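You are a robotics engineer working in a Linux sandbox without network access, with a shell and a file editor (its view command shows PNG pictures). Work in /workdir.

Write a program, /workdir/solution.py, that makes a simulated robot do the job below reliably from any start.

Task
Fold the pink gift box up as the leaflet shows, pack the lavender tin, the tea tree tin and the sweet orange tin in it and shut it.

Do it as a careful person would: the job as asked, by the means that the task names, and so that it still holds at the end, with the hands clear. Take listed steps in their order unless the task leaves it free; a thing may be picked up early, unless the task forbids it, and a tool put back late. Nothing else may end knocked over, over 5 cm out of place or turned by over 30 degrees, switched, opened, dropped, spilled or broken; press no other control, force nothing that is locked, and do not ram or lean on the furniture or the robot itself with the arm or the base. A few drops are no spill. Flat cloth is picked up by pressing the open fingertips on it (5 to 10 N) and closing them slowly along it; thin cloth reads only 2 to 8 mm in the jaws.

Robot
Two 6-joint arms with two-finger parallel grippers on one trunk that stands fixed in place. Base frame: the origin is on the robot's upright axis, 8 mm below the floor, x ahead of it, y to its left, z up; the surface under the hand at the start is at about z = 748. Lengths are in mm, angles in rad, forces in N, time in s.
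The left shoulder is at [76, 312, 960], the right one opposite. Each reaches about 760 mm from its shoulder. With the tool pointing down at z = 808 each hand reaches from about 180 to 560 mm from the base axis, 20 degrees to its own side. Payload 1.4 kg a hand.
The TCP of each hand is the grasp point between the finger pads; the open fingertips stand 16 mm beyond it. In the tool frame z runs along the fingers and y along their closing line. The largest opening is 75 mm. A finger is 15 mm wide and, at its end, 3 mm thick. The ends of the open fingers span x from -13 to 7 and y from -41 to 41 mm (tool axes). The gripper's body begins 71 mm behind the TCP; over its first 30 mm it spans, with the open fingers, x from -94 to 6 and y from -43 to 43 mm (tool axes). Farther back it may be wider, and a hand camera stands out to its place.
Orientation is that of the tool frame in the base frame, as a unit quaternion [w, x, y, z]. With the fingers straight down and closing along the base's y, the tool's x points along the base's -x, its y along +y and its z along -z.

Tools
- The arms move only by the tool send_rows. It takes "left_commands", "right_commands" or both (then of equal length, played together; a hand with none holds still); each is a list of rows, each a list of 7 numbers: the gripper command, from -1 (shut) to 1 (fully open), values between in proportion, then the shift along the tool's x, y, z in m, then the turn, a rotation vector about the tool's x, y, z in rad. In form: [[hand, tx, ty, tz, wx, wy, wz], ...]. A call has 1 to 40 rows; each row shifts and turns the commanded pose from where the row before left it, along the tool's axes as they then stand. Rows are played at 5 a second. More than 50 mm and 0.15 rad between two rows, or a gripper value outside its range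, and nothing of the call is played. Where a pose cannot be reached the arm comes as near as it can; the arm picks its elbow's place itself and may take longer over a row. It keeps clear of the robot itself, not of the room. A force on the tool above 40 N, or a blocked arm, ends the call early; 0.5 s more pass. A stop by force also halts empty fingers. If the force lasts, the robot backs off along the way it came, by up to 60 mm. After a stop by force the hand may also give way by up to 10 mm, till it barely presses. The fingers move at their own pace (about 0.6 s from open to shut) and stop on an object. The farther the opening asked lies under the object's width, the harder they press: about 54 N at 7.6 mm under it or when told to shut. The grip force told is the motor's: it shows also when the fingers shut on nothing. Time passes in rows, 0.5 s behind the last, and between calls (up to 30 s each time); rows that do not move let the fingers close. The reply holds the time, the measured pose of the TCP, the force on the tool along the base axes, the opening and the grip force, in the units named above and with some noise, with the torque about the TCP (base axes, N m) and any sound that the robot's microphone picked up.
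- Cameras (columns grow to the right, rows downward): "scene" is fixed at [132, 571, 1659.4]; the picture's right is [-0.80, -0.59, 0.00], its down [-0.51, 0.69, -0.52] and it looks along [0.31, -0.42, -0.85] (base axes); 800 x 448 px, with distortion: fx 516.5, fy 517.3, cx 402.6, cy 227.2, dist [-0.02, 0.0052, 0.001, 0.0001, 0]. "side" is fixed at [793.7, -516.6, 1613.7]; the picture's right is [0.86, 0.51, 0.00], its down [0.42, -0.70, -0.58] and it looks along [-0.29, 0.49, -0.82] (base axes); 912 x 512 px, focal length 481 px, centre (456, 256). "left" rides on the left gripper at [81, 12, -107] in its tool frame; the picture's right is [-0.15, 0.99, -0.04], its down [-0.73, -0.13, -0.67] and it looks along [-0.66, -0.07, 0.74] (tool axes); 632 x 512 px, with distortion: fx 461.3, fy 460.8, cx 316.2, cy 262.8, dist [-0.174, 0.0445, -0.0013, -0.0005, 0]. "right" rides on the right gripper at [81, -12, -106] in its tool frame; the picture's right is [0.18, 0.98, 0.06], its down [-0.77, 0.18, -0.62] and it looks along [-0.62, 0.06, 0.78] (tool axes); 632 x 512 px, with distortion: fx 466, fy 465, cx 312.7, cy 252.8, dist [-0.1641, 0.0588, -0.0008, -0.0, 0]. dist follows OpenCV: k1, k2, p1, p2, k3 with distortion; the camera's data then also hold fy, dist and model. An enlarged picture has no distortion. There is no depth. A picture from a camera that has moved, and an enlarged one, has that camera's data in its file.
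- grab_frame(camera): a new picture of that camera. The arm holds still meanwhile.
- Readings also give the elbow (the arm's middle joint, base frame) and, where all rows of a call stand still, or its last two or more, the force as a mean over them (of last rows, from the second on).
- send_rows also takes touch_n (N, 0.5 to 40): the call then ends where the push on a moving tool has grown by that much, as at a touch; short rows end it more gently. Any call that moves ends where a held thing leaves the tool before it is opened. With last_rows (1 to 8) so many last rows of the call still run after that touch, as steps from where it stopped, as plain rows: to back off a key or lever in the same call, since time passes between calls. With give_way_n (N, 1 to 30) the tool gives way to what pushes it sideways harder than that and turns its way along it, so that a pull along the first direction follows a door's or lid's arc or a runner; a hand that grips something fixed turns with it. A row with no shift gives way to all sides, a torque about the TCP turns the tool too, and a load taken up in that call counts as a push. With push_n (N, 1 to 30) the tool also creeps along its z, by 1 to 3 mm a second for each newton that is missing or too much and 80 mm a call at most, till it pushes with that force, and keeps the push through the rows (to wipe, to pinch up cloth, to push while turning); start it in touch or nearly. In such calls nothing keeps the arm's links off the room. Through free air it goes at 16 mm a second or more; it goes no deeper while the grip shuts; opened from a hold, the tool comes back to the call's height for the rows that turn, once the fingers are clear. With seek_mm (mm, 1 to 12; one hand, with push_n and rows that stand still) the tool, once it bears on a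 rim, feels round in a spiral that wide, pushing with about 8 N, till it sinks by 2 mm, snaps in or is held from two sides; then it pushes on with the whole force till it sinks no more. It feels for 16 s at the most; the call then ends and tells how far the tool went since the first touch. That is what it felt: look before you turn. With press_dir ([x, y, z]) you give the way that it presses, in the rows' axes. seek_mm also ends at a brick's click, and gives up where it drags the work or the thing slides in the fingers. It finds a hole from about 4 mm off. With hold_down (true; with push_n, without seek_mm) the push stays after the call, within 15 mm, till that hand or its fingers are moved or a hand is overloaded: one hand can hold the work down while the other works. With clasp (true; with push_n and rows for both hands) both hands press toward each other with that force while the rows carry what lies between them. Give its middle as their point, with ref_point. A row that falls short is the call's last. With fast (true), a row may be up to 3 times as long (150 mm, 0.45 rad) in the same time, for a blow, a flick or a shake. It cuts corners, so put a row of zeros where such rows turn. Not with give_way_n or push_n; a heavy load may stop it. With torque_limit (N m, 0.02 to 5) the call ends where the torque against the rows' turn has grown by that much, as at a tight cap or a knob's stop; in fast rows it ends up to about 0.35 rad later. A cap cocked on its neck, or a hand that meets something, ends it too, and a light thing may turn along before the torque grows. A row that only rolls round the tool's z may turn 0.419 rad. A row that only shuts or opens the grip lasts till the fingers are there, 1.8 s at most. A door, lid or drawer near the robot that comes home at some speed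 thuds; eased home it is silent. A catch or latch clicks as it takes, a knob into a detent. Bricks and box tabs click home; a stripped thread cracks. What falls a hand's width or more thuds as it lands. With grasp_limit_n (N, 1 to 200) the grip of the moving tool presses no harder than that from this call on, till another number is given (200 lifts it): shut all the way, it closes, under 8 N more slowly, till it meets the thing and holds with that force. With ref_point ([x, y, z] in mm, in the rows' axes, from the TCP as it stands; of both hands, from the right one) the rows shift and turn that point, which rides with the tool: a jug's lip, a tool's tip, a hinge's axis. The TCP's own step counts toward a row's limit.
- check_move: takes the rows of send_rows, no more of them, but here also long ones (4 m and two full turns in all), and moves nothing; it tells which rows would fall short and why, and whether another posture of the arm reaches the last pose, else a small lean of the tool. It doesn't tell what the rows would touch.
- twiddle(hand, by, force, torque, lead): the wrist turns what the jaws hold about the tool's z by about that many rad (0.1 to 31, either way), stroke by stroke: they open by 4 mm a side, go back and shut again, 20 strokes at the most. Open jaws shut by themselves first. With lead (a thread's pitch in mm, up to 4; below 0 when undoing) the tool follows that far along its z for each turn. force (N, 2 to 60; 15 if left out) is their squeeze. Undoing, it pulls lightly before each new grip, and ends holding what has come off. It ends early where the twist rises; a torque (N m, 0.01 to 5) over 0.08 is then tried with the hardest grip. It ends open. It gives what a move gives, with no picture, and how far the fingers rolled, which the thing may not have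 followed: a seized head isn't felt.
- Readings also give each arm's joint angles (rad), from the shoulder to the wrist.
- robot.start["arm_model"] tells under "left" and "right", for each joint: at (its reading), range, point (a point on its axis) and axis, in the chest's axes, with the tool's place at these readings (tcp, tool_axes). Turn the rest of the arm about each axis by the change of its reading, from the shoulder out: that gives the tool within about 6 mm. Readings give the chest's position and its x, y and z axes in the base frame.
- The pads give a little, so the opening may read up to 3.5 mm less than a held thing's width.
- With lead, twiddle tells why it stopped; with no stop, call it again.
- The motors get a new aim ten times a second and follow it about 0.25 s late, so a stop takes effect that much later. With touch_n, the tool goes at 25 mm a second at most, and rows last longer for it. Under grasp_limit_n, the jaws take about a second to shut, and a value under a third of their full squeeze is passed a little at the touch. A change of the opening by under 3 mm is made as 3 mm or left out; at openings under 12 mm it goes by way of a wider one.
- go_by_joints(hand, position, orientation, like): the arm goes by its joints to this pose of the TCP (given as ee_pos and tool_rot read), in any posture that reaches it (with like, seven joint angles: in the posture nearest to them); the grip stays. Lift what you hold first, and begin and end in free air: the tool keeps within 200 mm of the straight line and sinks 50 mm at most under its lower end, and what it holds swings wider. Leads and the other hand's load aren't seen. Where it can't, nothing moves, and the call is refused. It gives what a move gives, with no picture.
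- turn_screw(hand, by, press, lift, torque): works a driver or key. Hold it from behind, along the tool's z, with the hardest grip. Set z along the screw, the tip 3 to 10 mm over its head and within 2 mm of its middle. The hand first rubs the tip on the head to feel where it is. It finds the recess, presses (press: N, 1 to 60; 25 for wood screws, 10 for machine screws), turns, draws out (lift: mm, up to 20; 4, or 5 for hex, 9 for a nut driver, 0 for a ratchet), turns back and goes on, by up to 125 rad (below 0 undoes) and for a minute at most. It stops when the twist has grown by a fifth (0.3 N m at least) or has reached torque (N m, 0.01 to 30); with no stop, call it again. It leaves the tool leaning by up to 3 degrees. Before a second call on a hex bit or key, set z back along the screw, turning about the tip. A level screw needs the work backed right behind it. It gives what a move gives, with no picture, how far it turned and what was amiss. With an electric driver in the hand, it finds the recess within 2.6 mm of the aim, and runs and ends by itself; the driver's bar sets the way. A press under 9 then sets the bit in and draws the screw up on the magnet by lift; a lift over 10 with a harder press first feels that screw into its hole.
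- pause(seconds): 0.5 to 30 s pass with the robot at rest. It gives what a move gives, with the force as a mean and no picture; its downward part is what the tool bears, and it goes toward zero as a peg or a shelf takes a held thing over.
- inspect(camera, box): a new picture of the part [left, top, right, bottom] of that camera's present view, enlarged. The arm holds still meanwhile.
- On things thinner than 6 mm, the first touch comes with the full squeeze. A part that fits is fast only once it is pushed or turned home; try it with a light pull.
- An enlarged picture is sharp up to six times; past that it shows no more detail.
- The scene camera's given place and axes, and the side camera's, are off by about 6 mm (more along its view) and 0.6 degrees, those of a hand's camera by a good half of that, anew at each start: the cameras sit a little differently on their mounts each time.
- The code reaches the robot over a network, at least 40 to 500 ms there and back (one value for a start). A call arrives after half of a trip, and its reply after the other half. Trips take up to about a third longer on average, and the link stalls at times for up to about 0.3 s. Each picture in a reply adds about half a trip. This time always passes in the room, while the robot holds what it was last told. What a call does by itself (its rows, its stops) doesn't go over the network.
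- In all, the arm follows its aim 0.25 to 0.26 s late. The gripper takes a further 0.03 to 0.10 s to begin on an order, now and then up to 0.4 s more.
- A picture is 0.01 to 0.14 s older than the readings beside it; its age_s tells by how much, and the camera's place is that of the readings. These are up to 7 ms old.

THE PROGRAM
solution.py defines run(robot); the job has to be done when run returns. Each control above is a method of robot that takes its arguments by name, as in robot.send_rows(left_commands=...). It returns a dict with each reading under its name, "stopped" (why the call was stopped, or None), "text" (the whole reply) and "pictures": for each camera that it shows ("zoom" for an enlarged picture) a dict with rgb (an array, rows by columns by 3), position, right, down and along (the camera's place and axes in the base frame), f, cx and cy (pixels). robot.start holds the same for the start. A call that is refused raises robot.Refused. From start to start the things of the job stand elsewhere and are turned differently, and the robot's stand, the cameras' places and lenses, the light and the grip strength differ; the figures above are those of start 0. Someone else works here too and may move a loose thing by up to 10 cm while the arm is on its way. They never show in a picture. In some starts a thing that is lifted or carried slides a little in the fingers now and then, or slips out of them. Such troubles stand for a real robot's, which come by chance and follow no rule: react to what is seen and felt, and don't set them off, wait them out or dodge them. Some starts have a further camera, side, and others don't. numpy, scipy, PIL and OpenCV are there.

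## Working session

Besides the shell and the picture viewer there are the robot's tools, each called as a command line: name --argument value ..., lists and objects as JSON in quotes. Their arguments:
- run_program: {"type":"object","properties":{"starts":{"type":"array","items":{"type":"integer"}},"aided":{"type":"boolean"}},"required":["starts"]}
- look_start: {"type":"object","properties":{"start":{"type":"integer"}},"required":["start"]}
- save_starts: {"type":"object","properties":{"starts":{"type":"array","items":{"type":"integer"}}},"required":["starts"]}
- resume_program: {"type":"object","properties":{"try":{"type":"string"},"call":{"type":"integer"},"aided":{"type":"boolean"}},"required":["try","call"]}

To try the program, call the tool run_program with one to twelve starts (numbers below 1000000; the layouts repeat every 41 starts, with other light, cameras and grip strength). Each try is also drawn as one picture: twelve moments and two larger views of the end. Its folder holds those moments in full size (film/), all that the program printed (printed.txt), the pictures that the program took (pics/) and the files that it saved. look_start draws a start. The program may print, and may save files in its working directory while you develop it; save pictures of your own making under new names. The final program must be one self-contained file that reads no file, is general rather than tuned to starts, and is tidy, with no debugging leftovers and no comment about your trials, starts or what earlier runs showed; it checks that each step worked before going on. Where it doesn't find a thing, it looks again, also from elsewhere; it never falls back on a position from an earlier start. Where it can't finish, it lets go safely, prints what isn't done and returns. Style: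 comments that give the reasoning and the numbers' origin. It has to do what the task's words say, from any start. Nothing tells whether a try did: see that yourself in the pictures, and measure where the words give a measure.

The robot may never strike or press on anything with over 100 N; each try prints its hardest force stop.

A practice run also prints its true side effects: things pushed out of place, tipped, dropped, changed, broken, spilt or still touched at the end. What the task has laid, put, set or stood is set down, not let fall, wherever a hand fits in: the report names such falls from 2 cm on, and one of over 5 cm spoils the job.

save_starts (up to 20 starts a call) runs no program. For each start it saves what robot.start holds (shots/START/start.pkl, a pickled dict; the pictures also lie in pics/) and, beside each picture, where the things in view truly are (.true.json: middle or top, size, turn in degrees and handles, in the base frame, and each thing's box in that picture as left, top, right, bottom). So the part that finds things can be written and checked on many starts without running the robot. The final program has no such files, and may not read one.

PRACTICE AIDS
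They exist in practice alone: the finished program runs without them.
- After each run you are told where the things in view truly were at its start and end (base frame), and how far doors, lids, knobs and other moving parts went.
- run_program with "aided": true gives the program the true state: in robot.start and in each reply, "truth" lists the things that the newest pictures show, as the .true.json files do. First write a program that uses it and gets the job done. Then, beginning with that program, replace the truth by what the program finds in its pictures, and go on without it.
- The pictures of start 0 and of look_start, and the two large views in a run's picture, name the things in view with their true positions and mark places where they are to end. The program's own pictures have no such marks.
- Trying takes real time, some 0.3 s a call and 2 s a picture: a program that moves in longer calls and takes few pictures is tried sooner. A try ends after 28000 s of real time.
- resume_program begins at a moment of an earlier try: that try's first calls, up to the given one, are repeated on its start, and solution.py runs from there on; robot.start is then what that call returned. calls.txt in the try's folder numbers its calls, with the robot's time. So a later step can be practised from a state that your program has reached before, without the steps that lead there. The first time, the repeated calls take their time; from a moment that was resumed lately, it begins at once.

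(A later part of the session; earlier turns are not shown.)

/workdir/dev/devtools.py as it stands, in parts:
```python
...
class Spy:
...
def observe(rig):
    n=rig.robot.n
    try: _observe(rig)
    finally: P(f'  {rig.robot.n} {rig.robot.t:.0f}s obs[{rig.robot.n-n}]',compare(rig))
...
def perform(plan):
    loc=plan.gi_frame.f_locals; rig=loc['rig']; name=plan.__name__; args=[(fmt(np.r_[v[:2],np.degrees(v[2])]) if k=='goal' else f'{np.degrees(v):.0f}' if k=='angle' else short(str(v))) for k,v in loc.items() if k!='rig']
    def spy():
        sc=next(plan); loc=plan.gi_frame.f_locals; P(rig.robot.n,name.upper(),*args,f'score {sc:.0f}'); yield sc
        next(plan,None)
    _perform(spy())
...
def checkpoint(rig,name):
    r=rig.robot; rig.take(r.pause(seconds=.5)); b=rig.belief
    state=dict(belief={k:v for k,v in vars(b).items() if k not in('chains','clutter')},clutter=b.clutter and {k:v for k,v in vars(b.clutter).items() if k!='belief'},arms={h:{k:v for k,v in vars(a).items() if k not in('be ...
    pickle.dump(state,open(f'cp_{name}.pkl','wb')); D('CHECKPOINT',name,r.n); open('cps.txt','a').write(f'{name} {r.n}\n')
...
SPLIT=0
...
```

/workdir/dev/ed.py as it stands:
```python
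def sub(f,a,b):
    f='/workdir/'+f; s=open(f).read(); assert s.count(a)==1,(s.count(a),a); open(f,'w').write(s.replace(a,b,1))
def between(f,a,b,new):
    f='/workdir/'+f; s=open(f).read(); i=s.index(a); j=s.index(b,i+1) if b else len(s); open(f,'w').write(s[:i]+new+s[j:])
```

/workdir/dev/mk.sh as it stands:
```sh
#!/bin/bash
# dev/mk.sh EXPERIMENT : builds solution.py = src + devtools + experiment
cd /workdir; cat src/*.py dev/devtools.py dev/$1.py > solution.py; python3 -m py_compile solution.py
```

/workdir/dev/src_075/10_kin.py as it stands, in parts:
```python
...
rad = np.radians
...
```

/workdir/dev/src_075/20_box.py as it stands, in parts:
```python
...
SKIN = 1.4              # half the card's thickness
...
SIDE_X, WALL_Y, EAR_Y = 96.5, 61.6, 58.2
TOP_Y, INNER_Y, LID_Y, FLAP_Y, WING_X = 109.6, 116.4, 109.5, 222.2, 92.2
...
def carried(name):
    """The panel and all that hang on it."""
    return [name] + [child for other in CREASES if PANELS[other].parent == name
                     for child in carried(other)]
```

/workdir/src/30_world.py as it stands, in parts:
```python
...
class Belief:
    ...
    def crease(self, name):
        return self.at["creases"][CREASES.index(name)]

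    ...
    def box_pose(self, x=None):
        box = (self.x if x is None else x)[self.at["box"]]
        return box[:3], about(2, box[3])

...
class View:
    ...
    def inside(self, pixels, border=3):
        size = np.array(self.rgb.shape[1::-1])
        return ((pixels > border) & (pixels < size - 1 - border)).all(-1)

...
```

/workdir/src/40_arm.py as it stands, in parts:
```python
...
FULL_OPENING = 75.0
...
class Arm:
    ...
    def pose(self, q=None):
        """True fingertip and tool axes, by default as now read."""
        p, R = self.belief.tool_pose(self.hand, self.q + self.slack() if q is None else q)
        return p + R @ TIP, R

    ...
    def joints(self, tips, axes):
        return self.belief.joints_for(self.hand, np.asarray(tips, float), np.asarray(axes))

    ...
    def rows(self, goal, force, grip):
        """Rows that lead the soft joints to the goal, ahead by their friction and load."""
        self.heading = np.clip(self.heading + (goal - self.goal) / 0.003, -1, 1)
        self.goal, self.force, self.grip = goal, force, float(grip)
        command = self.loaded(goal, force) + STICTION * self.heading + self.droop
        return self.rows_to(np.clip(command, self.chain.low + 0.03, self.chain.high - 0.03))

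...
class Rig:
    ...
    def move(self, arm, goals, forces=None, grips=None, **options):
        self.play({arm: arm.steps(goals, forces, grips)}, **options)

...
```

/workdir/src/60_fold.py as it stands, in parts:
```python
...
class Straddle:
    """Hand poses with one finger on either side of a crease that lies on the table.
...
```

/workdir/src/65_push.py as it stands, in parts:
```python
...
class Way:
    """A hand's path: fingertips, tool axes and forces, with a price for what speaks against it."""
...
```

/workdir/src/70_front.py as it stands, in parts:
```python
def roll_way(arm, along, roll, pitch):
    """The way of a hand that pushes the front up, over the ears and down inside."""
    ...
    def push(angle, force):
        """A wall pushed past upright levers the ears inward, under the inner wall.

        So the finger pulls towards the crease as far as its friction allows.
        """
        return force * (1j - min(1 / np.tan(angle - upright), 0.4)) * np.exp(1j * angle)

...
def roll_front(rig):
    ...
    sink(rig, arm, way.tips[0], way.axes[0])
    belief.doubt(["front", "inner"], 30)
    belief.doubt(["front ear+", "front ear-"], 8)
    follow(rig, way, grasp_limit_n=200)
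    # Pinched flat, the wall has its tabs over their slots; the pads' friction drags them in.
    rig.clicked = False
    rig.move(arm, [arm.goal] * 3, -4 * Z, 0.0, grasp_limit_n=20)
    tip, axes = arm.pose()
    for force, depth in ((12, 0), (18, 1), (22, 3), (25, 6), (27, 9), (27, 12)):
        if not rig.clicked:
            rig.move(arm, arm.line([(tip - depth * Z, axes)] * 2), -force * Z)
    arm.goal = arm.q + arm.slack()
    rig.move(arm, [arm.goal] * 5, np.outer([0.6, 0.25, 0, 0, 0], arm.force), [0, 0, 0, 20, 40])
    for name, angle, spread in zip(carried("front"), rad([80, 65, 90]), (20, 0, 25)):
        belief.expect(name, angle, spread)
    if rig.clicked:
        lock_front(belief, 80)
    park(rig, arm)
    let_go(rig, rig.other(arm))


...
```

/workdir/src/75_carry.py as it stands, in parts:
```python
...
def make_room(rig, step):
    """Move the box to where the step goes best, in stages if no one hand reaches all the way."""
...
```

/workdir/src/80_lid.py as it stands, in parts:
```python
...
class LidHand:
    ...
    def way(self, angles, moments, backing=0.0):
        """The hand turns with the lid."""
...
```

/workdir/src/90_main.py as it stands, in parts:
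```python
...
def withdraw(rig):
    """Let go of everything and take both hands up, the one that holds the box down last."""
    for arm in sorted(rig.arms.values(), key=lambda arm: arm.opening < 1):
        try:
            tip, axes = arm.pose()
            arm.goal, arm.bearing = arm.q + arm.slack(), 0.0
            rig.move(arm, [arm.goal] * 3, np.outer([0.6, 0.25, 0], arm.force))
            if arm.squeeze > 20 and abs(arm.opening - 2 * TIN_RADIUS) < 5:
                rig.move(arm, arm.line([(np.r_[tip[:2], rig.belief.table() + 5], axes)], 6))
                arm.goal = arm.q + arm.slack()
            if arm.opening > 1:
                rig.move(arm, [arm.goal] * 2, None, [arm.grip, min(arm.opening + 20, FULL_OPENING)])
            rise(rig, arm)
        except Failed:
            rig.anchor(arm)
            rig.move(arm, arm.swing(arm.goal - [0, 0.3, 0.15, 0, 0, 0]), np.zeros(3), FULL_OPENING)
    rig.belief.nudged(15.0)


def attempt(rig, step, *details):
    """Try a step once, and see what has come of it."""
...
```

```bash
cd /workdir && cat > dev/sum.sh <<'EOF'
#!/bin/bash
# dev/sum.sh RUNDIR [from-call] [to-call]: compact log
awk -v a=${2:-0} -v b=${3:-99999} '/^[0-9]/{on=($1>=a && $1<=b)} on' /workdir/runs/$1/log.txt | grep -v "^##\|^END" | sed 's/ obs\[/[/; s/\] at /] /; s/ score / #/; s/ (the readings are.*//; s/; the commanded pose.*//; s/stopped in row/row/; s/.attempt., .perform., .perform., .spy.,//' | awk '/^[0-9]/{printf "\n%s", $0; next} {sub(/^ *[0-9]+ [0-9]+s/,""); sub(/ e\([^)]*\)/,""); gsub(/  +/," "); printf " %s", substr($0,1,150)}'; echo
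EOF
cat > dev/det.sh <<'EOF'
#!/bin/bash
# dev/det.sh RUNDIR from to [exclude-regex]
awk -v a=$2 -v b=$3 '$1+0>=a && $1+0<=b' /workdir/runs/$1/detail.txt | grep -Ev "${4:-CHECK}" | sed 's/F 0.0,0.0,0.0 //; s/F 0.0,0.0,/Fz /' | cut -c1-170
EOF
chmod +x dev/*.sh; dev/det.sh 078_start9 713 744 "land|let_go"; echo; dev/det.sh 078_start2 580 610 "land|let_go"; echo; dev/det.sh 078_start4 617 648 "land|let_go"
```

```text
715 hold r 32,15,3.8 err 0.1,-0.7,0.6 Fz -20 |24| 
718 glance l -0.4,0.3,0.1
720 sink l -13,-166,4.0 err 0.6,-1.0,1.3 |2| 
724 follow l -2.6,-55,6.2 err 11,2.3,-6.0 Fz -3.4 |8| open 15.1 47.0 box=[347, -237, 736],158,t0 front=91 top=43 inner=126 s+=87 s-=87 fe+=90 fe-=90
726 roll_front l -2.3,-58,5.3 err 12,-0.8,-6.9 Fz -4.0 |8| open 9.7 23.0 top=56 inner=122 s+=88 s-=88
728 roll_front l -1.6,-58,6.8 err 0.7,0.7,1.5 Fz -12 |11| open 8.9 18.6 top=58 inner=121
730 roll_front l -1.1,-58,6.8 err 1.3,0.1,2.5 Fz -18 |19| open 8.9 18.5 top=59 inner=120
732 roll_front l -0.2,-58,5.9 err 2.2,0.1,3.6 Fz -22 |25| open 8.9 18.6 front=90
734 roll_front l 1.2,-59,1.0 err 3.5,-0.9,1.7 Fz -25 |28| open 8.9 17.9 top=60
736 roll_front l 0.8,-59,1.2 err 3.1,-1.1,4.9 Fz -27 |31| open 8.9 18.6 
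738 roll_front l 1.1,-59,1.0 err 3.5,-0.7,7.7 Fz -27 |32| open 8.9 18.4 
740 roll_front l -1.4,-61,4.7 err -2.5,-2.2,3.7 |4| open 39.7 0.0 front=89 top=51 inner=112
742 rise l 12,-51,60 err -0.2,-0.3,0.0 |1| open 38.6 0.1 box=[343, -229, 736],165,t0 front=51 top=33 inner=73 fe+=87 fe-=87
744 withdraw l 17,-54,57 err 4.7,-3.0,-3.0 |3| open 38.6 0.1 front=49 top=34 inner=76

580 hold r 0.5,19,1.3 err -1.1,-0.2,0.1 Fz -20 |21| 
583 glance l -0.6,0.9,0.4
585 sink l 60,-169,6.0 err -0.6,-2.8,-0.6 |1| 
589 follow l 70,-47,5.9 err 9.3,10,-3.3 Fz -3.4 |14| open 34.7 53.0 box=[406, -236, 747],173,t0 front=90 top=15 inner=126 s+=85 fe+=90 fe-=90
591 roll_front l 70,-47,5.9 err 9.4,10,-3.4 Fz -4.0 |9| open 35.0 23.6 top=14
593 roll_front l 71,-46,6.8 err 0.8,1.3,0.9 Fz -12 |12| open 34.7 23.1 top=15
595 roll_front l 71,-46,7.9 err 0.4,1.0,3.0 Fz -18 |20| open 34.7 22.2 s+=86
597 roll_front l 72,-48,6.6 err 1.7,-0.3,3.7 Fz -22 |24| open 34.3 19.5 top=16
599 roll_front l 74,-49,1.3 err 3.1,-2.2,1.5 Fz -25 |28| open 34.3 19.2 inner=127
601 roll_front l 73,-50,1.5 err 2.7,-2.5,4.6 Fz -27 |31| open 34.3 19.3 
603 roll_front l 73,-50,1.3 err 2.5,-2.5,7.4 Fz -27 |31| open 34.0 18.4 
605 roll_front l 71,-45,4.1 err -1.6,4.3,2.8 |2| open 40.5 1.0 front=88 top=11 inner=122 fe+=89 fe-=89
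607 rise l 89,-67,72 err 7.4,-4.8,-42 |12| open 49.0 16.4 box=[388, -218, 764],168,t16 front=67 top=5 inner=107 back=16 s+=87 s-=87 fe+=88 fe-=87
609 withdraw l 89,-69,62 err 0.1,-2.0,-9.5 |7| open 49.0 16.4 box=[389, -217, 759],168,t12 front=72 back=12 fe-=88

618 hold r 0.5,19,2.8 err -1.0,0.4,1.0 Fz -20 |25| 
621 glance l 0.4,1.0,0.0
623 sink l -20,-165,5.0 err -0.4,1.2,-0.1 |2| box=[385, -75, 746],186,t0
627 follow l -21,-54,5.8 err -0.8,3.9,-10 Fz -3.4 |8| open 18.3 35.0 front=91 top=35 inner=130 s+=88 s-=88 fe+=90 fe-=90
629 roll_front l -20,-59,4.0 err -0.3,-1.0,-12 Fz -4.0 |1| open 8.5 32.3 top=57 inner=122
631 roll_front l -22,-58,3.4 err -1.5,0.2,-0.6 Fz -12 |13| open 8.5 32.7 box=[385, -74, 746],186,t0 top=58 inner=121 s+=89 s-=89
633 roll_front l -22,-58,3.7 err -1.2,0.5,0.8 Fz -18 |20| open 8.5 33.7 front=90 top=59 inner=120
635 roll_front l -22,-58,3.9 err -1.5,0.6,2.9 Fz -22 |25| open 8.5 33.4 
637 roll_front l -20,-60,3.1 err -0.2,-0.9,5.1 Fz -25 |29| open 8.5 33.3 top=60
639 roll_front l -19,-60,-0.0 err 1.3,-1.6,5.0 Fz -27 |30| open 8.5 33.8 
641 roll_front l -19,-60,-1.0 err 1.7,-1.8,7.0 Fz -27 |29| open 8.5 33.5 inner=119
643 roll_front l -21,-55,1.3 err -2.6,5.4,2.3 |4| open 39.8 0.5 front=88 top=46 inner=106 fe+=89 fe-=89
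645 rise l -24,-51,63 err -5.9,9.3,-51 |18| open 43.6 21.9 box=[387, -61, 768],187,t21 front=74 top=23 inner=99 back=21 fe+=88 fe-=88
647 withdraw l -24,-53,55 err 0.3,-2.3,-7.7 |9| open 42.2 20.8 box=[387, -60, 765],187,t18 front=75 top=21 inner=103 back=18 s+=90 s-=90 fe+=89 fe-=89
```

```bash
cd /workdir
python3 - <<'EOF'
import sys; sys.path.insert(0,'dev')
from ed import *
sub('src/40_arm.py','goal, force, float(grip)','goal, force, float(np.clip(grip, 0, FULL_OPENING))')
sub('src/70_front.py','''    rig.move(arm, [arm.goal] * 5, np.outer([0.6, 0.25, 0, 0, 0], arm.force), [0, 0, 0, 20, 40])
''','''    rig.move(arm, [arm.goal] * 3, np.outer([0.6, 0.25, 0], arm.force))
    # Should the tabs not have caught, the front needs the whole opening to spring out in.
    (tip, axes), openings = arm.pose(arm.goal), np.linspace(15, FULL_OPENING, 6)
    rig.move(arm, arm.joints(tip - np.outer(openings / 5, belief.box_pose()[1] @ Y), axes)[0], None, openings)
''')
EOF
cat runs/078_start2/cps.txt | tr '\n' ' '
cat > dev/e31.py <<'EOF'
RESUME='/workdir/runs/078_start2/cp_550.pkl'; SPLIT=2
def experiment(rig):
    make_room(rig,lambda: roll_front(rig)); checkpoint(rig,'ready')
    perform(roll_front(rig))
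EOF
dev/mk.sh e31
```

```text
71 71 102 102 129 129 171 171 202 202 229 229 254 254 318 318 386 386 431 431 474 474 519 519 550 550 632 632 695 695 758 758 780 780 802 802 
```

resume_program --try "078_start2" --call 550 --aided true

```text
start 2: the program ran to its end; ended at 905 s after 100 calls; force stops 0; side effects: none; picture: runs/079_start2/film.png
truly, at the start (base frame, mm): pink gift box middle [484.0, -207.0, 747.0], turned 144.0 degrees; lavender tin middle [386.0, 86.0, 759.0], turned 57.0 degrees; pink gift box inside top [483.0, -208.0, 748.0], turned 144.0 degrees; tea tree tin middle [460.0, 128.0, 759.0], turned -132.0 degrees; sweet orange tin middle [509.0, 187.0, 759.0], turned -95.0 degrees; pink gift box right back ear middle [337.0, -204.0, 747.0], turned to 0.0 degrees (shut 90.0, open 0.0); pink gift box right side middle [387.0, -135.0, 747.0], turned to 0.0 degrees (shut 90.0, open 0.0); pink gift box right lid wing middle [296.0, -278.0, 747.0], turned to 0.0 degrees (shut 90.0, open 0.0); pink gift box right front ear middle [439.0, -65.0, 747.0], turned to -0.0 degrees (shut 90.0, open 0.0); pink gift box back wall middle [434.0, -276.0, 747.0], turned to -0.0 degrees (shut 90.0, open 0.0); pink gift box lid middle [386.0, -341.0, 747.0], turned to -0.0 degrees (shut 90.0, open 0.0); pink gift box front wall middle [535.0, -138.0, 747.0], turned to -0.0 degrees (shut 90.0, open 0.0); pink gift box lid flap middle [341.0, -402.0, 747.0], turned to 0.0 degrees (shut 90.0, open 0.0); pink gift box wall top middle [551.0, -115.0, 747.0], turned to -0.0 degrees (shut 90.0, open 0.0); pink gift box inner wall middle [567.0, -94.0, 747.0], turned to -0.0 degrees (shut 90.0, open 0.0); tin tray middle [441.0, 146.0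, 751.0], turned 125.0 degrees
truly, at the end (base frame, mm): pink gift box middle [408.0, -235.0, 747.0], turned 172.0 degrees; lavender tin middle [386.0, 86.0, 759.0], turned 57.0 degrees; pink gift box inside top [408.0, -236.0, 748.0], turned 172.0 degrees; tea tree tin middle [460.0, 128.0, 759.0], turned -132.0 degrees; sweet orange tin middle [509.0, 187.0, 759.0], turned -95.0 degrees; pink gift box right back ear middle [328.0, -284.0, 774.0], turned to 86.9 degrees (shut 90.0, open 0.0); pink gift box inner wall middle [419.0, -156.0, 808.0], turned to 75.3 degrees (shut 90.0, open 0.0); pink gift box left back ear middle [470.0, -304.0, 773.0], turned to 84.9 degrees (shut 90.0, open 0.0); pink gift box back wall middle [396.0, -320.0, 747.0], turned to -0.0 degrees (shut 90.0, open 0.0); pink gift box right side middle [309.0, -221.0, 771.0], turned to 83.0 degrees (shut 90.0, open 0.0); pink gift box left side middle [505.0, -248.0, 771.0], turned to 86.1 degrees (shut 90.0, open 0.0); pink gift box wall top middle [420.0, -142.0, 787.0], turned to 5.2 degrees (shut 90.0, open 0.0); pink gift box right front ear middle [346.0, -166.0, 774.0], turned to 87.4 degrees (shut 90.0, open 0.0); pink gift box front wall middle [418.0, -159.0, 766.0], turned to 51.7 degrees (shut 90.0, open 0.0); pink gift box left front ear middle [485.0, -183.0, 773.0], turned to 84.2 degrees (shut 90.0, open 0.0); pink gift box lid middle [385.0, -399.0, 747.0], turned to 0.0 degrees (shut 90.0, open 0.0)
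truly, parts that move: pink gift box right back ear turns from 90 (shut) to 0 (open) degrees: 0 at the start, -49.9 to 137.9 on the way, 86.9 at the end; pink gift box right side turns from 90 (shut) to 0 (open) degrees: 0 at the start, 0 to 154.1 on the way, 83 at the end; pink gift box right lid wing turns from 90 (shut) to 0 (open) degrees: 0 at the start, 0 to 0.1 on the way, 0.1 at the end; pink gift box right front ear turns from 90 (shut) to 0 (open) degrees: -0 at the start, -49.5 to 137.9 on the way, 87.4 at the end; pink gift box back wall turns from 90 (shut) to 0 (open) degrees: -0 at the start, -0.4 to 0.6 on the way, -0 at the end; pink gift box lid turns from 90 (shut) to 0 (open) degrees: -0 at the start, -0.1 to 0.3 on the way, 0 at the end; pink gift box front wall turns from 90 (shut) to 0 (open) degrees: -0 at the start, -1.9 to 90.5 on the way, 51.7 at the end; pink gift box lid flap turns from 90 (shut) to 0 (open) degrees: 0 at the start, 0 to 0 on the way, 0 at the end
```

```bash
cd /workdir; dev/det.sh 079_start2 569 700 "land|let_go|roll_front"
```

```text
  569 836s obs[4] at 413,-238,174 e(3,-1,-4,0)
570 ROLL_FRONT score 1
573 glance r -0.4,0.6,0.1
575 sink r -2.2,20,15 err -1.4,0.0,-0.2 |1| 
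581 hold r -0.1,22,0.9 err -1.3,1.2,-0.2 Fz -20 |21| 
584 glance l -1.3,0.2,0.4
586 sink l 61,-168,7.1 err -0.3,-1.6,0.7 |1| 
588 follow l 62,-163,5.1 err 1.0,-3.5,-1.3 |2| 
590 follow l 63,-158,7.1 err 1.6,-2.1,0.6 F -0.0,6.0,0.0 |13| 
592 follow l 61,-137,34 err 0.1,13,11 F 0.0,4.7,0.5 |3| box=[410, -237, 747],174,t0 front=6 top=12 inner=47
594 follow l 61,-130,43 err -0.1,9.1,4.0 F -0.0,3.7,0.4 |4| front=12 inner=46
596 follow l 61,-125,51 err 0.3,2.0,-1.8 F -0.0,3.1,0.4 |5| front=19 inner=44
598 follow l 62,-116,60 err 0.9,-3.5,-3.4 F 0.0,2.7,0.4 |8| front=29
600 follow l 62,-106,67 err 0.5,-3.3,-2.2 F -0.0,2.7,0.0 |7| open 15.6 0.0 front=42 top=14 inner=47
602 follow l 61,-91,72 err 0.4,1.5,1.2 F -0.0,2.6,-0.5 |9| open 31.6 0.0 front=62 top=12 inner=43 s-=84 fe-=85
604 follow l 61,-78,71 err 0.2,3.6,1.5 F 0.0,2.5,-1.0 |8| open 47.6 0.1 front=76 inner=42 fe+=88 fe-=87
606 follow l 61,-66,67 err -0.0,3.2,2.0 F 0.0,2.3,-1.4 |5| open 60.5 0.0 front=89 top=11 inner=39 fe+=90 fe-=90
608 follow l 61,-58,60 err -0.2,2.5,-3.0 F -0.0,2.9,-7.6 |6| open 60.5 0.6 front=90 top=15 inner=51 fe-=91
610 follow l 60,-54,48 err -0.7,-0.7,-7.3 F 0.0,0.8,-8.0 |5| open 60.9 1.9 top=17 inner=74
612 follow l 61,-57,29 err 0.4,-8.6,-16 F 0.0,0.3,-7.6 |7| open 60.5 0.6 top=16 inner=108
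614 follow l 63,-53,22 err 2.4,-7.8,-14 Fz -7.6 |4| open 55.4 1.5 top=15 inner=118 fe-=90
616 follow l 68,-47,8.8 err 6.9,-2.0,-22 Fz -8.0 |4| open 47.9 1.2 box=[410, -236, 747],174,t0 top=14 inner=122 s+=86 s-=85
618 follow l 69,-45,6.5 err 8.2,0.3,-19 Fz -7.7 |5| open 38.4 1.2 top=13 s+=85
620 follow l 69,-46,7.4 err 7.5,3.1,-8.8 Fz -6.6 |7| open 35.4 44.2 box=[409, -236, 747],174,t0 inner=126
622 follow l 69,-47,7.4 err 8.0,7.2,-3.2 Fz -4.6 |14| open 35.7 45.0 box=[408, -236, 747],173,t0 s-=86
624 follow l 69,-48,7.3 err 8.3,9.6,-1.9 Fz -3.4 |17| open 35.7 45.3 
644 rise l 74,-63,110 err 2.4,2.5,-3.6 |2| front=52 s+=83 fe-=84
```

```bash
cd /workdir
python3 - <<'EOF'
import sys; sys.path.insert(0,'dev')
from ed import *
between('src/70_front.py','def roll_way','def roll_front','''def roll_way(arm, along, roll, pitch):
    """The way of a hand that pushes the front up, over the ears and down inside."""
    hand, lean, angles = Straddle(arm, "front", along, roll, pitch), rad(-25), arm.belief.angles()
    wall, top, inner = TOP_Y - WALL_Y, INNER_Y - TOP_Y, Straddle(arm, "inner", along, roll).depth
    edge = np.exp(1j * np.cumsum([angles[name] for name in ("front", "top", "inner")])) @ [wall, top, inner]
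    upright, narrow, steps = rad(90), 12.0, []

    def add(place, lean, opening, push):
        """The inner finger's tip is at the place."""
        steps.append((hand.pose(place, lean, opening / 2), hand.force(-push.real, -push.imag), opening))

    def under(edge, reach=15):
        """Where the fingertip is when the edge lies on the finger's back."""
        reach = min(reach, edge.imag - 4)
        return edge + (3.1 + 0.175 * min(reach, 30 - reach) - 1j * reach) * np.exp(1j * lean)

    def on_inner(angle, front=upright):
        """A place on the inner wall's outer face, when that points this way."""
        lever = np.interp(angle, rad([210, 260]), [17, inner - 14])
        strip = front + np.interp(angle - front, rad([30, 60, 135]), rad([5, 18, 90]))
        return wall * np.exp(1j * front) + top * np.exp(1j * strip) + (lever - 1j * SKIN) * np.exp(1j * angle)

    # The lowest crease has the longest lever, so the whole front rises until it meets the sides.
    for aside, force in ((10, 0), (3, 0), (0, -3), (0, -6)):
        add(under(edge) + aside, lean, 0, force + 0j)
    for angle in np.linspace(np.angle(edge), rad(100), 17)[1:]:
        out = np.exp(1j * angle)
        add(under(np.interp(angle, [min(np.angle(edge), 0.9), 1], [abs(edge), min(abs(edge), inner + 49)]) * out,
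                  np.interp(angle, [1, 1.6], [15, 28])),
            lean, narrow, (2.5j - np.clip(3 / np.tan(angle + 0.2), 1, 6)) * out)
    for angle, force in zip(rad(np.r_[135:155:5, 155, 155, 155:180:4, [180] * 10]), [5, 7, 9, 11, 14, 17] + [19] * 15 + [14, 9]):
        add(on_inner(angle), max(lean, angle - np.pi), narrow, force * 1j * np.exp(1j * angle))
    # Then the outer finger comes down behind the wall, and the two close on it.
    for angle in rad(np.r_[180, 180, 180:205:7.5, 205:270:10]):
        place = on_inner(angle)
        behind = np.interp(angle, rad([170, 210, 240]), [14, 4, SKIN]) + 30j - place
        back = np.clip(np.angle(behind), rad(-10), 0)
        add(place, back, behind.real / np.cos(back), -9j * np.cos(angle - 3.5))
    poses, forces, openings = zip(*steps)
    return Way(arm, poses, forces, 15 * abs(pitch) + 0.03 * abs(along), np.array(openings))


''')
EOF
dev/mk.sh e31
```

```text
(no output)
```

resume_program --try "078_start2" --call 550 --aided true

```text
start 2: the program ran to its end; ended at 920 s after 120 calls; force stops 0; side effects: none; picture: runs/080_start2/film.png
truly, at the start (base frame, mm): pink gift box middle [484.0, -207.0, 747.0], turned 144.0 degrees; lavender tin middle [386.0, 86.0, 759.0], turned 57.0 degrees; pink gift box inside top [483.0, -208.0, 748.0], turned 144.0 degrees; tea tree tin middle [460.0, 128.0, 759.0], turned -132.0 degrees; sweet orange tin middle [509.0, 187.0, 759.0], turned -95.0 degrees; pink gift box right back ear middle [337.0, -204.0, 747.0], turned to 0.0 degrees (shut 90.0, open 0.0); pink gift box right side middle [387.0, -135.0, 747.0], turned to 0.0 degrees (shut 90.0, open 0.0); pink gift box right lid wing middle [296.0, -278.0, 747.0], turned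 to 0.0 degrees (shut 90.0, open 0.0); pink gift box right front ear middle [439.0, -65.0, 747.0], turned to -0.0 degrees (shut 90.0, open 0.0); pink gift box back wall middle [434.0, -276.0, 747.0], turned to -0.0 degrees (shut 90.0, open 0.0); pink gift box lid middle [386.0, -341.0, 747.0], turned to -0.0 degrees (shut 90.0, open 0.0); pink gift box front wall middle [535.0, -138.0, 747.0], turned to -0.0 degrees (shut 90.0, open 0.0); pink gift box lid flap middle [341.0, -402.0, 747.0], turned to 0.0 degrees (shut 90.0, open 0.0); pink gift box wall top middle [551.0, -115.0, 747.0], turned to -0.0 degrees (shut 90.0, open 0.0); pink gift box inner wall middle [567.0, -94.0, 747.0], turned to -0.0 degrees (shut 90.0, open 0.0); tin tray middle [441.0, 146.0, 751.0], turned 125.0 degrees
truly, at the end (base frame, mm): pink gift box middle [394.0, -202.0, 747.0], turned 156.0 degrees; lavender tin middle [386.0, 86.0, 759.0], turned 57.0 degrees; pink gift box inside top [394.0, -204.0, 748.0], turned 156.0 degrees; tea tree tin middle [460.0, 128.0, 759.0], turned -132.0 degrees; sweet orange tin middle [509.0, 187.0, 759.0], turned -95.0 degrees; pink gift box inner wall middle [423.0, -137.0, 805.0], turned to 34.5 degrees (shut 90.0, open 0.0); pink gift box left back ear middle [433.0, -286.0, 771.0], turned to 84.9 degrees (shut 90.0, open 0.0); pink gift box right back ear middle [307.0, -229.0, 771.0], turned to 86.8 degrees (shut 90.0, open 0.0); pink gift box back wall middle [360.0, -281.0, 747.0], turned to 0.0 degrees (shut 90.0, open 0.0); pink gift box left side middle [483.0, -241.0, 771.0], turned to 90.2 degrees (shut 90.0, open 0.0); pink gift box right side middle [306.0, -163.0, 771.0], turned to 90.1 degrees (shut 90.0, open 0.0); pink gift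 box wall top middle [431.0, -119.0, 788.0], turned to 56.6 degrees (shut 90.0, open 0.0); pink gift box left front ear middle [480.0, -175.0, 771.0], turned to 87.5 degrees (shut 90.0, open 0.0); pink gift box front wall middle [425.0, -132.0, 766.0], turned to 51.1 degrees (shut 90.0, open 0.0); pink gift box right front ear middle [357.0, -121.0, 771.0], turned to 87.4 degrees (shut 90.0, open 0.0); pink gift box lid middle [327.0, -354.0, 747.0], turned to -0.0 degrees (shut 90.0, open 0.0)
truly, parts that move: pink gift box right back ear turns from 90 (shut) to 0 (open) degrees: 0 at the start, 0 to 87 on the way, 86.8 at the end; pink gift box right side turns from 90 (shut) to 0 (open) degrees: 0 at the start, 0 to 90.2 on the way, 90.1 at the end; pink gift box right lid wing turns from 90 (shut) to 0 (open) degrees: 0 at the start, 0 to 0.1 on the way, 0.1 at the end; pink gift box right front ear turns from 90 (shut) to 0 (open) degrees: -0 at the start, -0 to 100.5 on the way, 87.4 at the end; pink gift box back wall turns from 90 (shut) to 0 (open) degrees: -0 at the start, -0.4 to -0 on the way, 0 at the end; pink gift box lid turns from 90 (shut) to 0 (open) degrees: -0 at the start, -0 to 0.2 on the way, -0 at the end; pink gift box front wall turns from 90 (shut) to 0 (open) degrees: -0 at the start, -0 to 91 on the way, 51.1 at the end; pink gift box lid flap turns from 90 (shut) to 0 (open) degrees: 0 at the start, 0 to 0 on the way, 0 at the end
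```

```bash
cd /workdir; dev/det.sh 080_start2 569 700 "land|let_go"
```

```text
  569 840s obs[4] at 395,-210,162 e(3,-1,-4,0)
570 ROLL_FRONT score 8
575 glance r -0.9,0.3,0.1
577 sink r -5.1,21,16 err 0.8,0.3,-0.3 |3| 
583 hold r -2.8,20,1.3 err 0.2,-0.7,-0.7 Fz -20 |24| 
586 glance l -1.5,0.5,0.3
588 sink l 27,-164,5.0 err 1.4,-0.6,0.3 |1| 
590 follow l 26,-160,2.8 err -0.3,-3.6,-2.0 |3| 
592 follow l 27,-157,4.1 err 1.2,-3.2,-0.7 F 0.0,6.0,0.0 |10| inner=28
594 follow l 25,-142,27 err -0.5,11,8.0 F -0.0,4.8,0.6 |4| open 11.9 0.1 box=[392, -210, 747],162,t0 front=6 top=12 inner=46
596 follow l 26,-134,37 err -0.3,8.7,2.9 F -0.0,3.7,0.4 |4| open 11.9 0.0 box=[391, -210, 747],162,t0 front=14
598 follow l 26,-129,45 err -0.1,1.6,-2.8 F 0.0,3.1,0.4 |5| open 11.9 0.0 front=20 inner=44
600 follow l 26,-123,52 err 0.2,-6.8,-7.0 F 0.0,2.7,0.4 |4| open 11.6 0.1 front=27 inner=43
602 follow l 26,-105,61 err 0.5,-7.4,-2.3 F -0.0,2.7,0.0 |6| open 11.6 0.0 front=40 top=15 inner=49
604 follow l 26,-76,71 err -0.1,2.7,6.0 F -0.0,2.6,-0.5 |8| open 11.9 0.1 front=66 top=14 inner=46 s-=84 fe-=86
606 follow l 26,-51,71 err 0.1,7.3,6.9 F -0.0,2.5,-1.0 |6| open 11.9 0.0 front=87 top=12 inner=42 fe+=89 fe-=89
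608 follow l 26,-43,66 err 0.1,-2.7,4.7 F -0.0,2.3,-1.4 |9| open 11.9 0.0 front=91 top=16 inner=48 fe+=90 fe-=91
610 follow l 26,-42,67 err 0.2,9.9,6.3 F -0.0,4.5,-5.4 |7| open 11.9 0.1 fe+=91
612 follow l 25,-42,68 err -1.1,7.8,9.4 F 0.0,5.5,-9.5 |14| open 11.9 0.0 top=19 inner=49 fe+=96 fe-=93
614 follow l 24,-37,60 err -2.0,11,3.4 F 0.0,7.2,-15 |18| open 11.9 0.0 top=54 inner=51 fe+=100 fe-=96
616 follow l 24,-37,59 err -1.6,10,3.3 F 0.0,6.8,-18 |18| open 11.9 0.1 top=56 s-=85
618 follow l 24,-37,58 err -1.6,10,3.9 F -0.0,4.3,-19 |19| open 11.9 0.0 top=60 fe+=99 fe-=95
620 follow l 45,-28,14 err 19,18,-38 F 0.0,1.7,-19 |9| open 11.6 0.0 front=89 top=98 inner=58 s+=90 s-=90 fe+=90 fe-=90
622 follow l 47,-28,9.6 err 21,18,-41 F -0.0,0.0,-19 |8| open 11.6 0.0 inner=60
624 follow l 47,-28,9.7 err 21,18,-41 F -0.0,0.0,-19 |8| open 11.6 0.1 
626 follow l 47,-28,9.7 err 21,18,-41 F -0.0,0.0,-19 |9| open 11.6 0.0 
628 follow l 47,-28,9.7 err 21,18,-41 F -0.0,0.0,-19 |8| open 11.6 0.0 top=97
630 follow l 48,-28,8.4 err 22,17,-42 Fz -14 |5| open 11.6 0.2 inner=61
632 follow l 48,-26,25 err 22,29,-23 Fz -8.4 |9| open 32.6 0.3 box=[393, -205, 747],159,t0 front=88 top=96 inner=56
634 follow l 48,-27,25 err 22,29,-23 Fz -8.4 |10| open 33.0 0.1 
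636 follow l 47,-29,24 err 21,24,-18 Fz -9.0 |7| open 29.2 0.0 
638 follow l 46,-29,24 err 20,23,-15 Fz -9.0 |7| open 29.2 0.1 
640 follow l 46,-32,21 err 20,19,-7.4 Fz -8.2 |9| open 25.8 0.1 front=89 top=97 inner=57
642 follow l 43,-32,8.5 err 17,21,-11 Fz -6.4 |6| open 22.8 0.1 inner=62
644 follow l 43,-34,5.6 err 17,23,-6.7 Fz -3.9 |5| open 12.6 0.1 
646 roll_front l 42,-40,5.2 err 16,17,-7.0 Fz -4.0 |5| top=96 inner=60
648 roll_front l 42,-39,6.5 err -0.6,0.4,1.2 Fz -12 |14| top=97
650 roll_front l 43,-40,6.4 err 0.9,-0.0,2.1 Fz -18 |22| 
652 roll_front l 43,-40,6.7 err 1.2,-0.6,4.4 Fz -22 |26| 
654 roll_front l 45,-42,1.8 err 2.4,-2.4,2.5 Fz -25 |29| 
656 roll_front l 44,-42,2.0 err 2.2,-2.3,5.8 Fz -27 |31| 
658 roll_front l 44,-42,2.1 err 2.0,-2.5,8.9 Fz -27 |31| 
660 roll_front l 43,-41,3.1 err -1.2,1.4,0.9 |9| 
662 roll_front l 40,-11,22 err -3.6,46,20 |9| box=[394, -202, 747],156,t0 top=96 inner=58
664 rise l 46,-56,111 err 2.2,1.4,-2.5 |1| front=51 top=57 inner=34 fe+=87 fe-=88
```

```bash
cd /workdir
python3 - <<'EOF'
import sys; sys.path.insert(0,'dev')
from ed import *
between('src/70_front.py','def roll_way','def roll_front','''def roll_way(arm, along, roll, pitch):
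    """The way of a hand that pushes the front up, over the ears and down inside."""
    hand, angles = Straddle(arm, "front", along, roll, pitch), arm.belief.angles()
    lengths = [TOP_Y - WALL_Y, INNER_Y - TOP_Y, Straddle(arm, "inner", along, roll).depth]
    *_, ridge, edge = np.cumsum(np.exp(1j * np.cumsum([angles[name] for name in carried("front")])) * lengths)
    lean, wide, steps = rad(-25), 50.0, []

    def add(place, lean, opening, push):
        """The inner finger's tip is at the place."""
        steps.append((hand.pose(place, lean, opening / 2), hand.force(-push.real, -push.imag), opening))

    def on_inner(angle):
        """A place on the inner wall's outer face, when that points this way from the upright wall."""
        lever = np.interp(angle, rad([200, 250]), [12, 28])
        strip = np.interp(angle, rad([120, 155, 235]), rad([95, 108, 180]))
        return 1j * lengths[0] + lengths[1] * np.exp(1j * strip) + (lever - 1j * SKIN) * np.exp(1j * angle)

    # The lowest crease has the longest lever, so the whole front rises until it meets the sides.
    # At first the edge lies on the finger's back; then the tip meets the inner wall 12 mm from its crease.
    start = edge - 1j * min(15, edge.imag - 4) if edge.imag < 50 else ridge + 12 * (edge - ridge) / lengths[2] + 4
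    for aside, force in ((11, 0), (4, 0), (1, -3), (1, -6 if edge.imag < 50 else -3)):
        add(start + aside, lean, 0, force + 0j)
    for angle in np.linspace(np.angle(start), rad(94), 18)[1:]:
        out = np.exp(1j * angle)
        radius = min(abs(start), np.interp(angle, rad([3, 14, 30, 52]), [100, 88, 80, 64]))
        add(radius * out, lean, np.interp(angle, [0.9, 1.6], [0, wide]),
            (2.8j - np.interp(angle, rad([5, 20, 50, 90]), [6, 3.5, 1.5, 2])) * out)
    # A fresh crease is stiffer than a folded one. Only a hard push close by breaks the top strip's.
    for angle, inward, down in zip(rad(np.r_[130:205:7.5, [205] * 8]), [4, 5, 5.5, 6, 6, 5, 4, 3, 2, 1] + [0] * 8,
                                   [4, 7, 10, 13, 15] + [17] * 11 + [14, 11]):
        add(on_inner(angle), np.interp(angle, rad([125, 160, 190]), [lean, rad(-8), 0]), wide, -inward - down * 1j)
    # Then the outer finger closes in behind the wall.
    for angle in rad(np.r_[205:270:10]):
        place = on_inner(angle)
        add(place, 0, np.interp(angle, rad([205, 240]), [20, SKIN]) - place.real, -8j * np.cos(angle - 3.4))
    poses, forces, openings = zip(*steps)
    return Way(arm, poses, forces, 15 * abs(pitch) + 0.03 * abs(along), np.array(openings))


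''')
sub('src/70_front.py','((12, 0), (18, 1), (22, 3), (25, 6), (27, 9), (27, 12))','((12, 0), (18, 1), (22, 3), (25, 6), (26, 10), (26, 14), (26, 18))')
EOF
cat > dev/e31.py <<'EOF'
RESUME='/workdir/runs/080_start2/cp_ready.pkl'; SPLIT=3
def experiment(rig):
    perform(roll_front(rig)); observe(rig)
EOF
cat runs/080_start2/cps.txt; sed -i "s#RESUME=.*;#RESUME='/workdir/runs/078_start2/cp_550.pkl';#; s#perform(roll_front(rig)); observe(rig)#attempt(rig,roll_front)#" dev/e31.py; dev/mk.sh e31
```

```text
ready 570
```

resume_program --try "078_start2" --call 550 --aided true

```text
start 2: the program ran to its end; ended at 929 s after 108 calls; force stops 0; side effects: none; picture: runs/081_start2/film.png
truly, at the start (base frame, mm): pink gift box middle [484.0, -207.0, 747.0], turned 144.0 degrees; lavender tin middle [386.0, 86.0, 759.0], turned 57.0 degrees; pink gift box inside top [483.0, -208.0, 748.0], turned 144.0 degrees; tea tree tin middle [460.0, 128.0, 759.0], turned -132.0 degrees; sweet orange tin middle [509.0, 187.0, 759.0], turned -95.0 degrees; pink gift box right back ear middle [337.0, -204.0, 747.0], turned to 0.0 degrees (shut 90.0, open 0.0); pink gift box right side middle [387.0, -135.0, 747.0], turned to 0.0 degrees (shut 90.0, open 0.0); pink gift box right lid wing middle [296.0, -278.0, 747.0], turned to 0.0 degrees (shut 90.0, open 0.0); pink gift box right front ear middle [439.0, -65.0, 747.0], turned to -0.0 degrees (shut 90.0, open 0.0); pink gift box back wall middle [434.0, -276.0, 747.0], turned to -0.0 degrees (shut 90.0, open 0.0); pink gift box lid middle [386.0, -341.0, 747.0], turned to -0.0 degrees (shut 90.0, open 0.0); pink gift box front wall middle [535.0, -138.0, 747.0], turned to -0.0 degrees (shut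 90.0, open 0.0); pink gift box lid flap middle [341.0, -402.0, 747.0], turned to 0.0 degrees (shut 90.0, open 0.0); pink gift box wall top middle [551.0, -115.0, 747.0], turned to -0.0 degrees (shut 90.0, open 0.0); pink gift box inner wall middle [567.0, -94.0, 747.0], turned to -0.0 degrees (shut 90.0, open 0.0); tin tray middle [441.0, 146.0, 751.0], turned 125.0 degrees
truly, at the end (base frame, mm): pink gift box middle [400.0, -238.0, 747.0], turned 167.0 degrees; lavender tin middle [386.0, 86.0, 759.0], turned 57.0 degrees; pink gift box inside top [400.0, -240.0, 748.0], turned 167.0 degrees; tea tree tin middle [460.0, 128.0, 759.0], turned -132.0 degrees; sweet orange tin middle [509.0, 187.0, 759.0], turned -95.0 degrees; pink gift box right side middle [303.0, -216.0, 771.0], turned to 83.7 degrees (shut 90.0, open 0.0); pink gift box inner wall middle [420.0, -148.0, 808.0], turned to 58.7 degrees (shut 90.0, open 0.0); pink gift box right front ear middle [345.0, -161.0, 774.0], turned to 80.4 degrees (shut 90.0, open 0.0); pink gift box right back ear middle [316.0, -280.0, 774.0], turned to 86.9 degrees (shut 90.0, open 0.0); pink gift box wall top middle [422.0, -142.0, 783.0], turned to 6.6 degrees (shut 90.0, open 0.0); pink gift box front wall middle [417.0, -161.0, 764.0], turned to 44.2 degrees (shut 90.0, open 0.0); pink gift box left front ear middle [480.0, -194.0, 772.0], turned to 84.3 degrees (shut 90.0, open 0.0); pink gift box back wall middle [381.0, -322.0, 747.0], turned to 0.0 degrees (shut 90.0, open 0.0); pink gift box left back ear middle [455.0, -313.0, 772.0], turned to 84.9 degrees (shut 90.0, open 0.0); pink gift box left side middle [495.0, -260.0, 771.0], turned to 87.6 degrees (shut 90.0, open 0.0); pink gift box right lid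 wing middle [255.0, -378.0, 747.0], turned to 0.1 degrees (shut 90.0, open 0.0)
truly, parts that move: pink gift box right back ear turns from 90 (shut) to 0 (open) degrees: 0 at the start, 0 to 87 on the way, 86.9 at the end; pink gift box right side turns from 90 (shut) to 0 (open) degrees: 0 at the start, 0 to 88 on the way, 83.7 at the end; pink gift box right lid wing turns from 90 (shut) to 0 (open) degrees: 0 at the start, 0 to 0.1 on the way, 0.1 at the end; pink gift box right front ear turns from 90 (shut) to 0 (open) degrees: -0 at the start, -0 to 90.2 on the way, 80.4 at the end; pink gift box back wall turns from 90 (shut) to 0 (open) degrees: -0 at the start, -0.2 to -0 on the way, 0 at the end; pink gift box lid turns from 90 (shut) to 0 (open) degrees: -0 at the start, -0 to 0.1 on the way, -0 at the end; pink gift box front wall turns from 90 (shut) to 0 (open) degrees: -0 at the start, -0 to 90.6 on the way, 44.2 at the end; pink gift box lid flap turns from 90 (shut) to 0 (open) degrees: 0 at the start, 0 to 0 on the way, 0 at the end
```

```bash
cd /workdir; dev/det.sh 081_start2 569 700 "land|let_go|glance"
```

```text
  570 837s obs[4] at 403,-240,166 e(3,-1,-4,0)
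570 ROLL_FRONT score 11
575 sink r -6.5,21,15 err -0.5,-0.6,-0.5 |2| 
581 hold r -2.0,22,0.5 err 1.6,0.2,-1.5 Fz -20 |20| 
586 sink l 26,-167,6.9 err 0.4,-0.8,1.3 |2| 
588 follow l 28,-158,6.0 err 2.3,-1.6,0.4 F -0.0,3.0,0.0 |8| inner=27
590 follow l 25,-129,35 err -0.6,15,14 F -0.0,4.8,1.6 |7| front=7 top=14 inner=52
592 follow l 25,-125,41 err -0.9,2.1,3.5 F -0.0,3.8,1.0 |6| front=13 inner=49
594 follow l 25,-117,45 err -0.7,-11,-0.9 F -0.0,3.2,0.7 |9| front=16 top=16 inner=57
596 follow l 26,-108,48 err -0.4,-12,-2.8 F 0.0,3.2,-0.2 |8| open 13.6 0.0 front=24 top=18 inner=75
598 follow l 25,-95,52 err -1.1,-6.8,-0.7 F -0.0,3.1,-1.3 |8| open 33.0 0.1 front=45 inner=82 s-=85
600 follow l 24,-78,53 err -2.0,0.3,2.5 F -0.0,2.7,-2.2 |7| open 50.0 0.0 front=70 top=16 inner=77 s-=84 fe+=88 fe-=86
602 follow l 23,-58,49 err -3.0,16,-3.8 F 0.0,5.5,-10 |8| open 50.0 0.5 front=90 top=17 inner=82 fe+=90 fe-=91
604 follow l 51,-46,10 err 25,25,-41 F 0.0,5.0,-17 |5| open 50.0 1.0 front=84 top=15 inner=114 s-=88 fe+=89 fe-=89
606 follow l 51,-51,7.3 err 25,18,-41 F -0.0,2.0,-17 |9| open 49.6 0.0 front=74 top=8 inner=65 fe+=88 fe-=88
608 follow l 50,-52,7.1 err 24,16,-36 Fz -17 |10| open 50.3 1.7 inner=66
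610 follow l 50,-52,7.2 err 24,16,-36 Fz -17 |9| open 50.3 1.5 
612 follow l 50,-52,5.9 err 24,16,-37 Fz -11 |6| open 50.7 2.3 
614 follow l 53,-73,6.8 err 27,-18,-26 Fz -6.9 |7| open 35.4 32.5 box=[400, -238, 747],167,t0 front=61 inner=72 fe+=87 fe-=87
616 follow l 54,-73,7.1 err 28,-19,-11 Fz -4.0 |8| open 34.3 49.6 inner=71 s+=87 fe+=86
618 follow l 54,-73,7.3 err 28,-16,-9.5 Fz -2.7 |7| open 34.3 49.3 inner=70 s+=86
620 roll_front l 54,-73,7.4 err 28,-16,-9.3 Fz -4.0 |4| open 34.7 22.9 front=60
622 roll_front l 54,-73,8.5 err 1.0,-0.8,1.1 Fz -12 |11| open 34.7 22.9 inner=71
624 roll_front l 54,-73,9.7 err 0.5,-0.8,3.3 Fz -18 |18| open 34.7 23.4 
626 roll_front l 55,-75,7.8 err 2.0,-2.4,3.4 Fz -22 |25| open 34.7 24.3 front=59 inner=72 fe-=86
628 roll_front l 56,-76,3.8 err 3.0,-3.7,2.3 Fz -25 |29| open 34.7 24.5 inner=73
630 roll_front l 57,-77,2.7 err 3.5,-4.1,5.2 Fz -26 |31| open 35.0 21.6 
632 roll_front l 57,-77,2.5 err 3.7,-4.0,9.1 Fz -26 |32| open 35.0 21.8 
634 roll_front l 57,-77,2.3 err 3.9,-3.9,13 Fz -26 |34| open 35.0 21.9 
636 roll_front l 56,-75,4.2 err -1.4,1.7,1.8 |6| open 34.7 21.5 fe+=85
638 roll_front l 55,-91,4.6 err -2.5,0.2,2.2 |9| front=44 top=7 inner=59 s+=84 fe+=84 fe-=84
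640 rise l 67,-102,110 err -1.2,-0.6,-3.4 |2| fe+=80
  658 928s obs[12] at 403,-239,167 e(3,-1,-4,0) front=60/44^90 top=65/7^18 inner=154/59^114 s+=84 fe+=80
```

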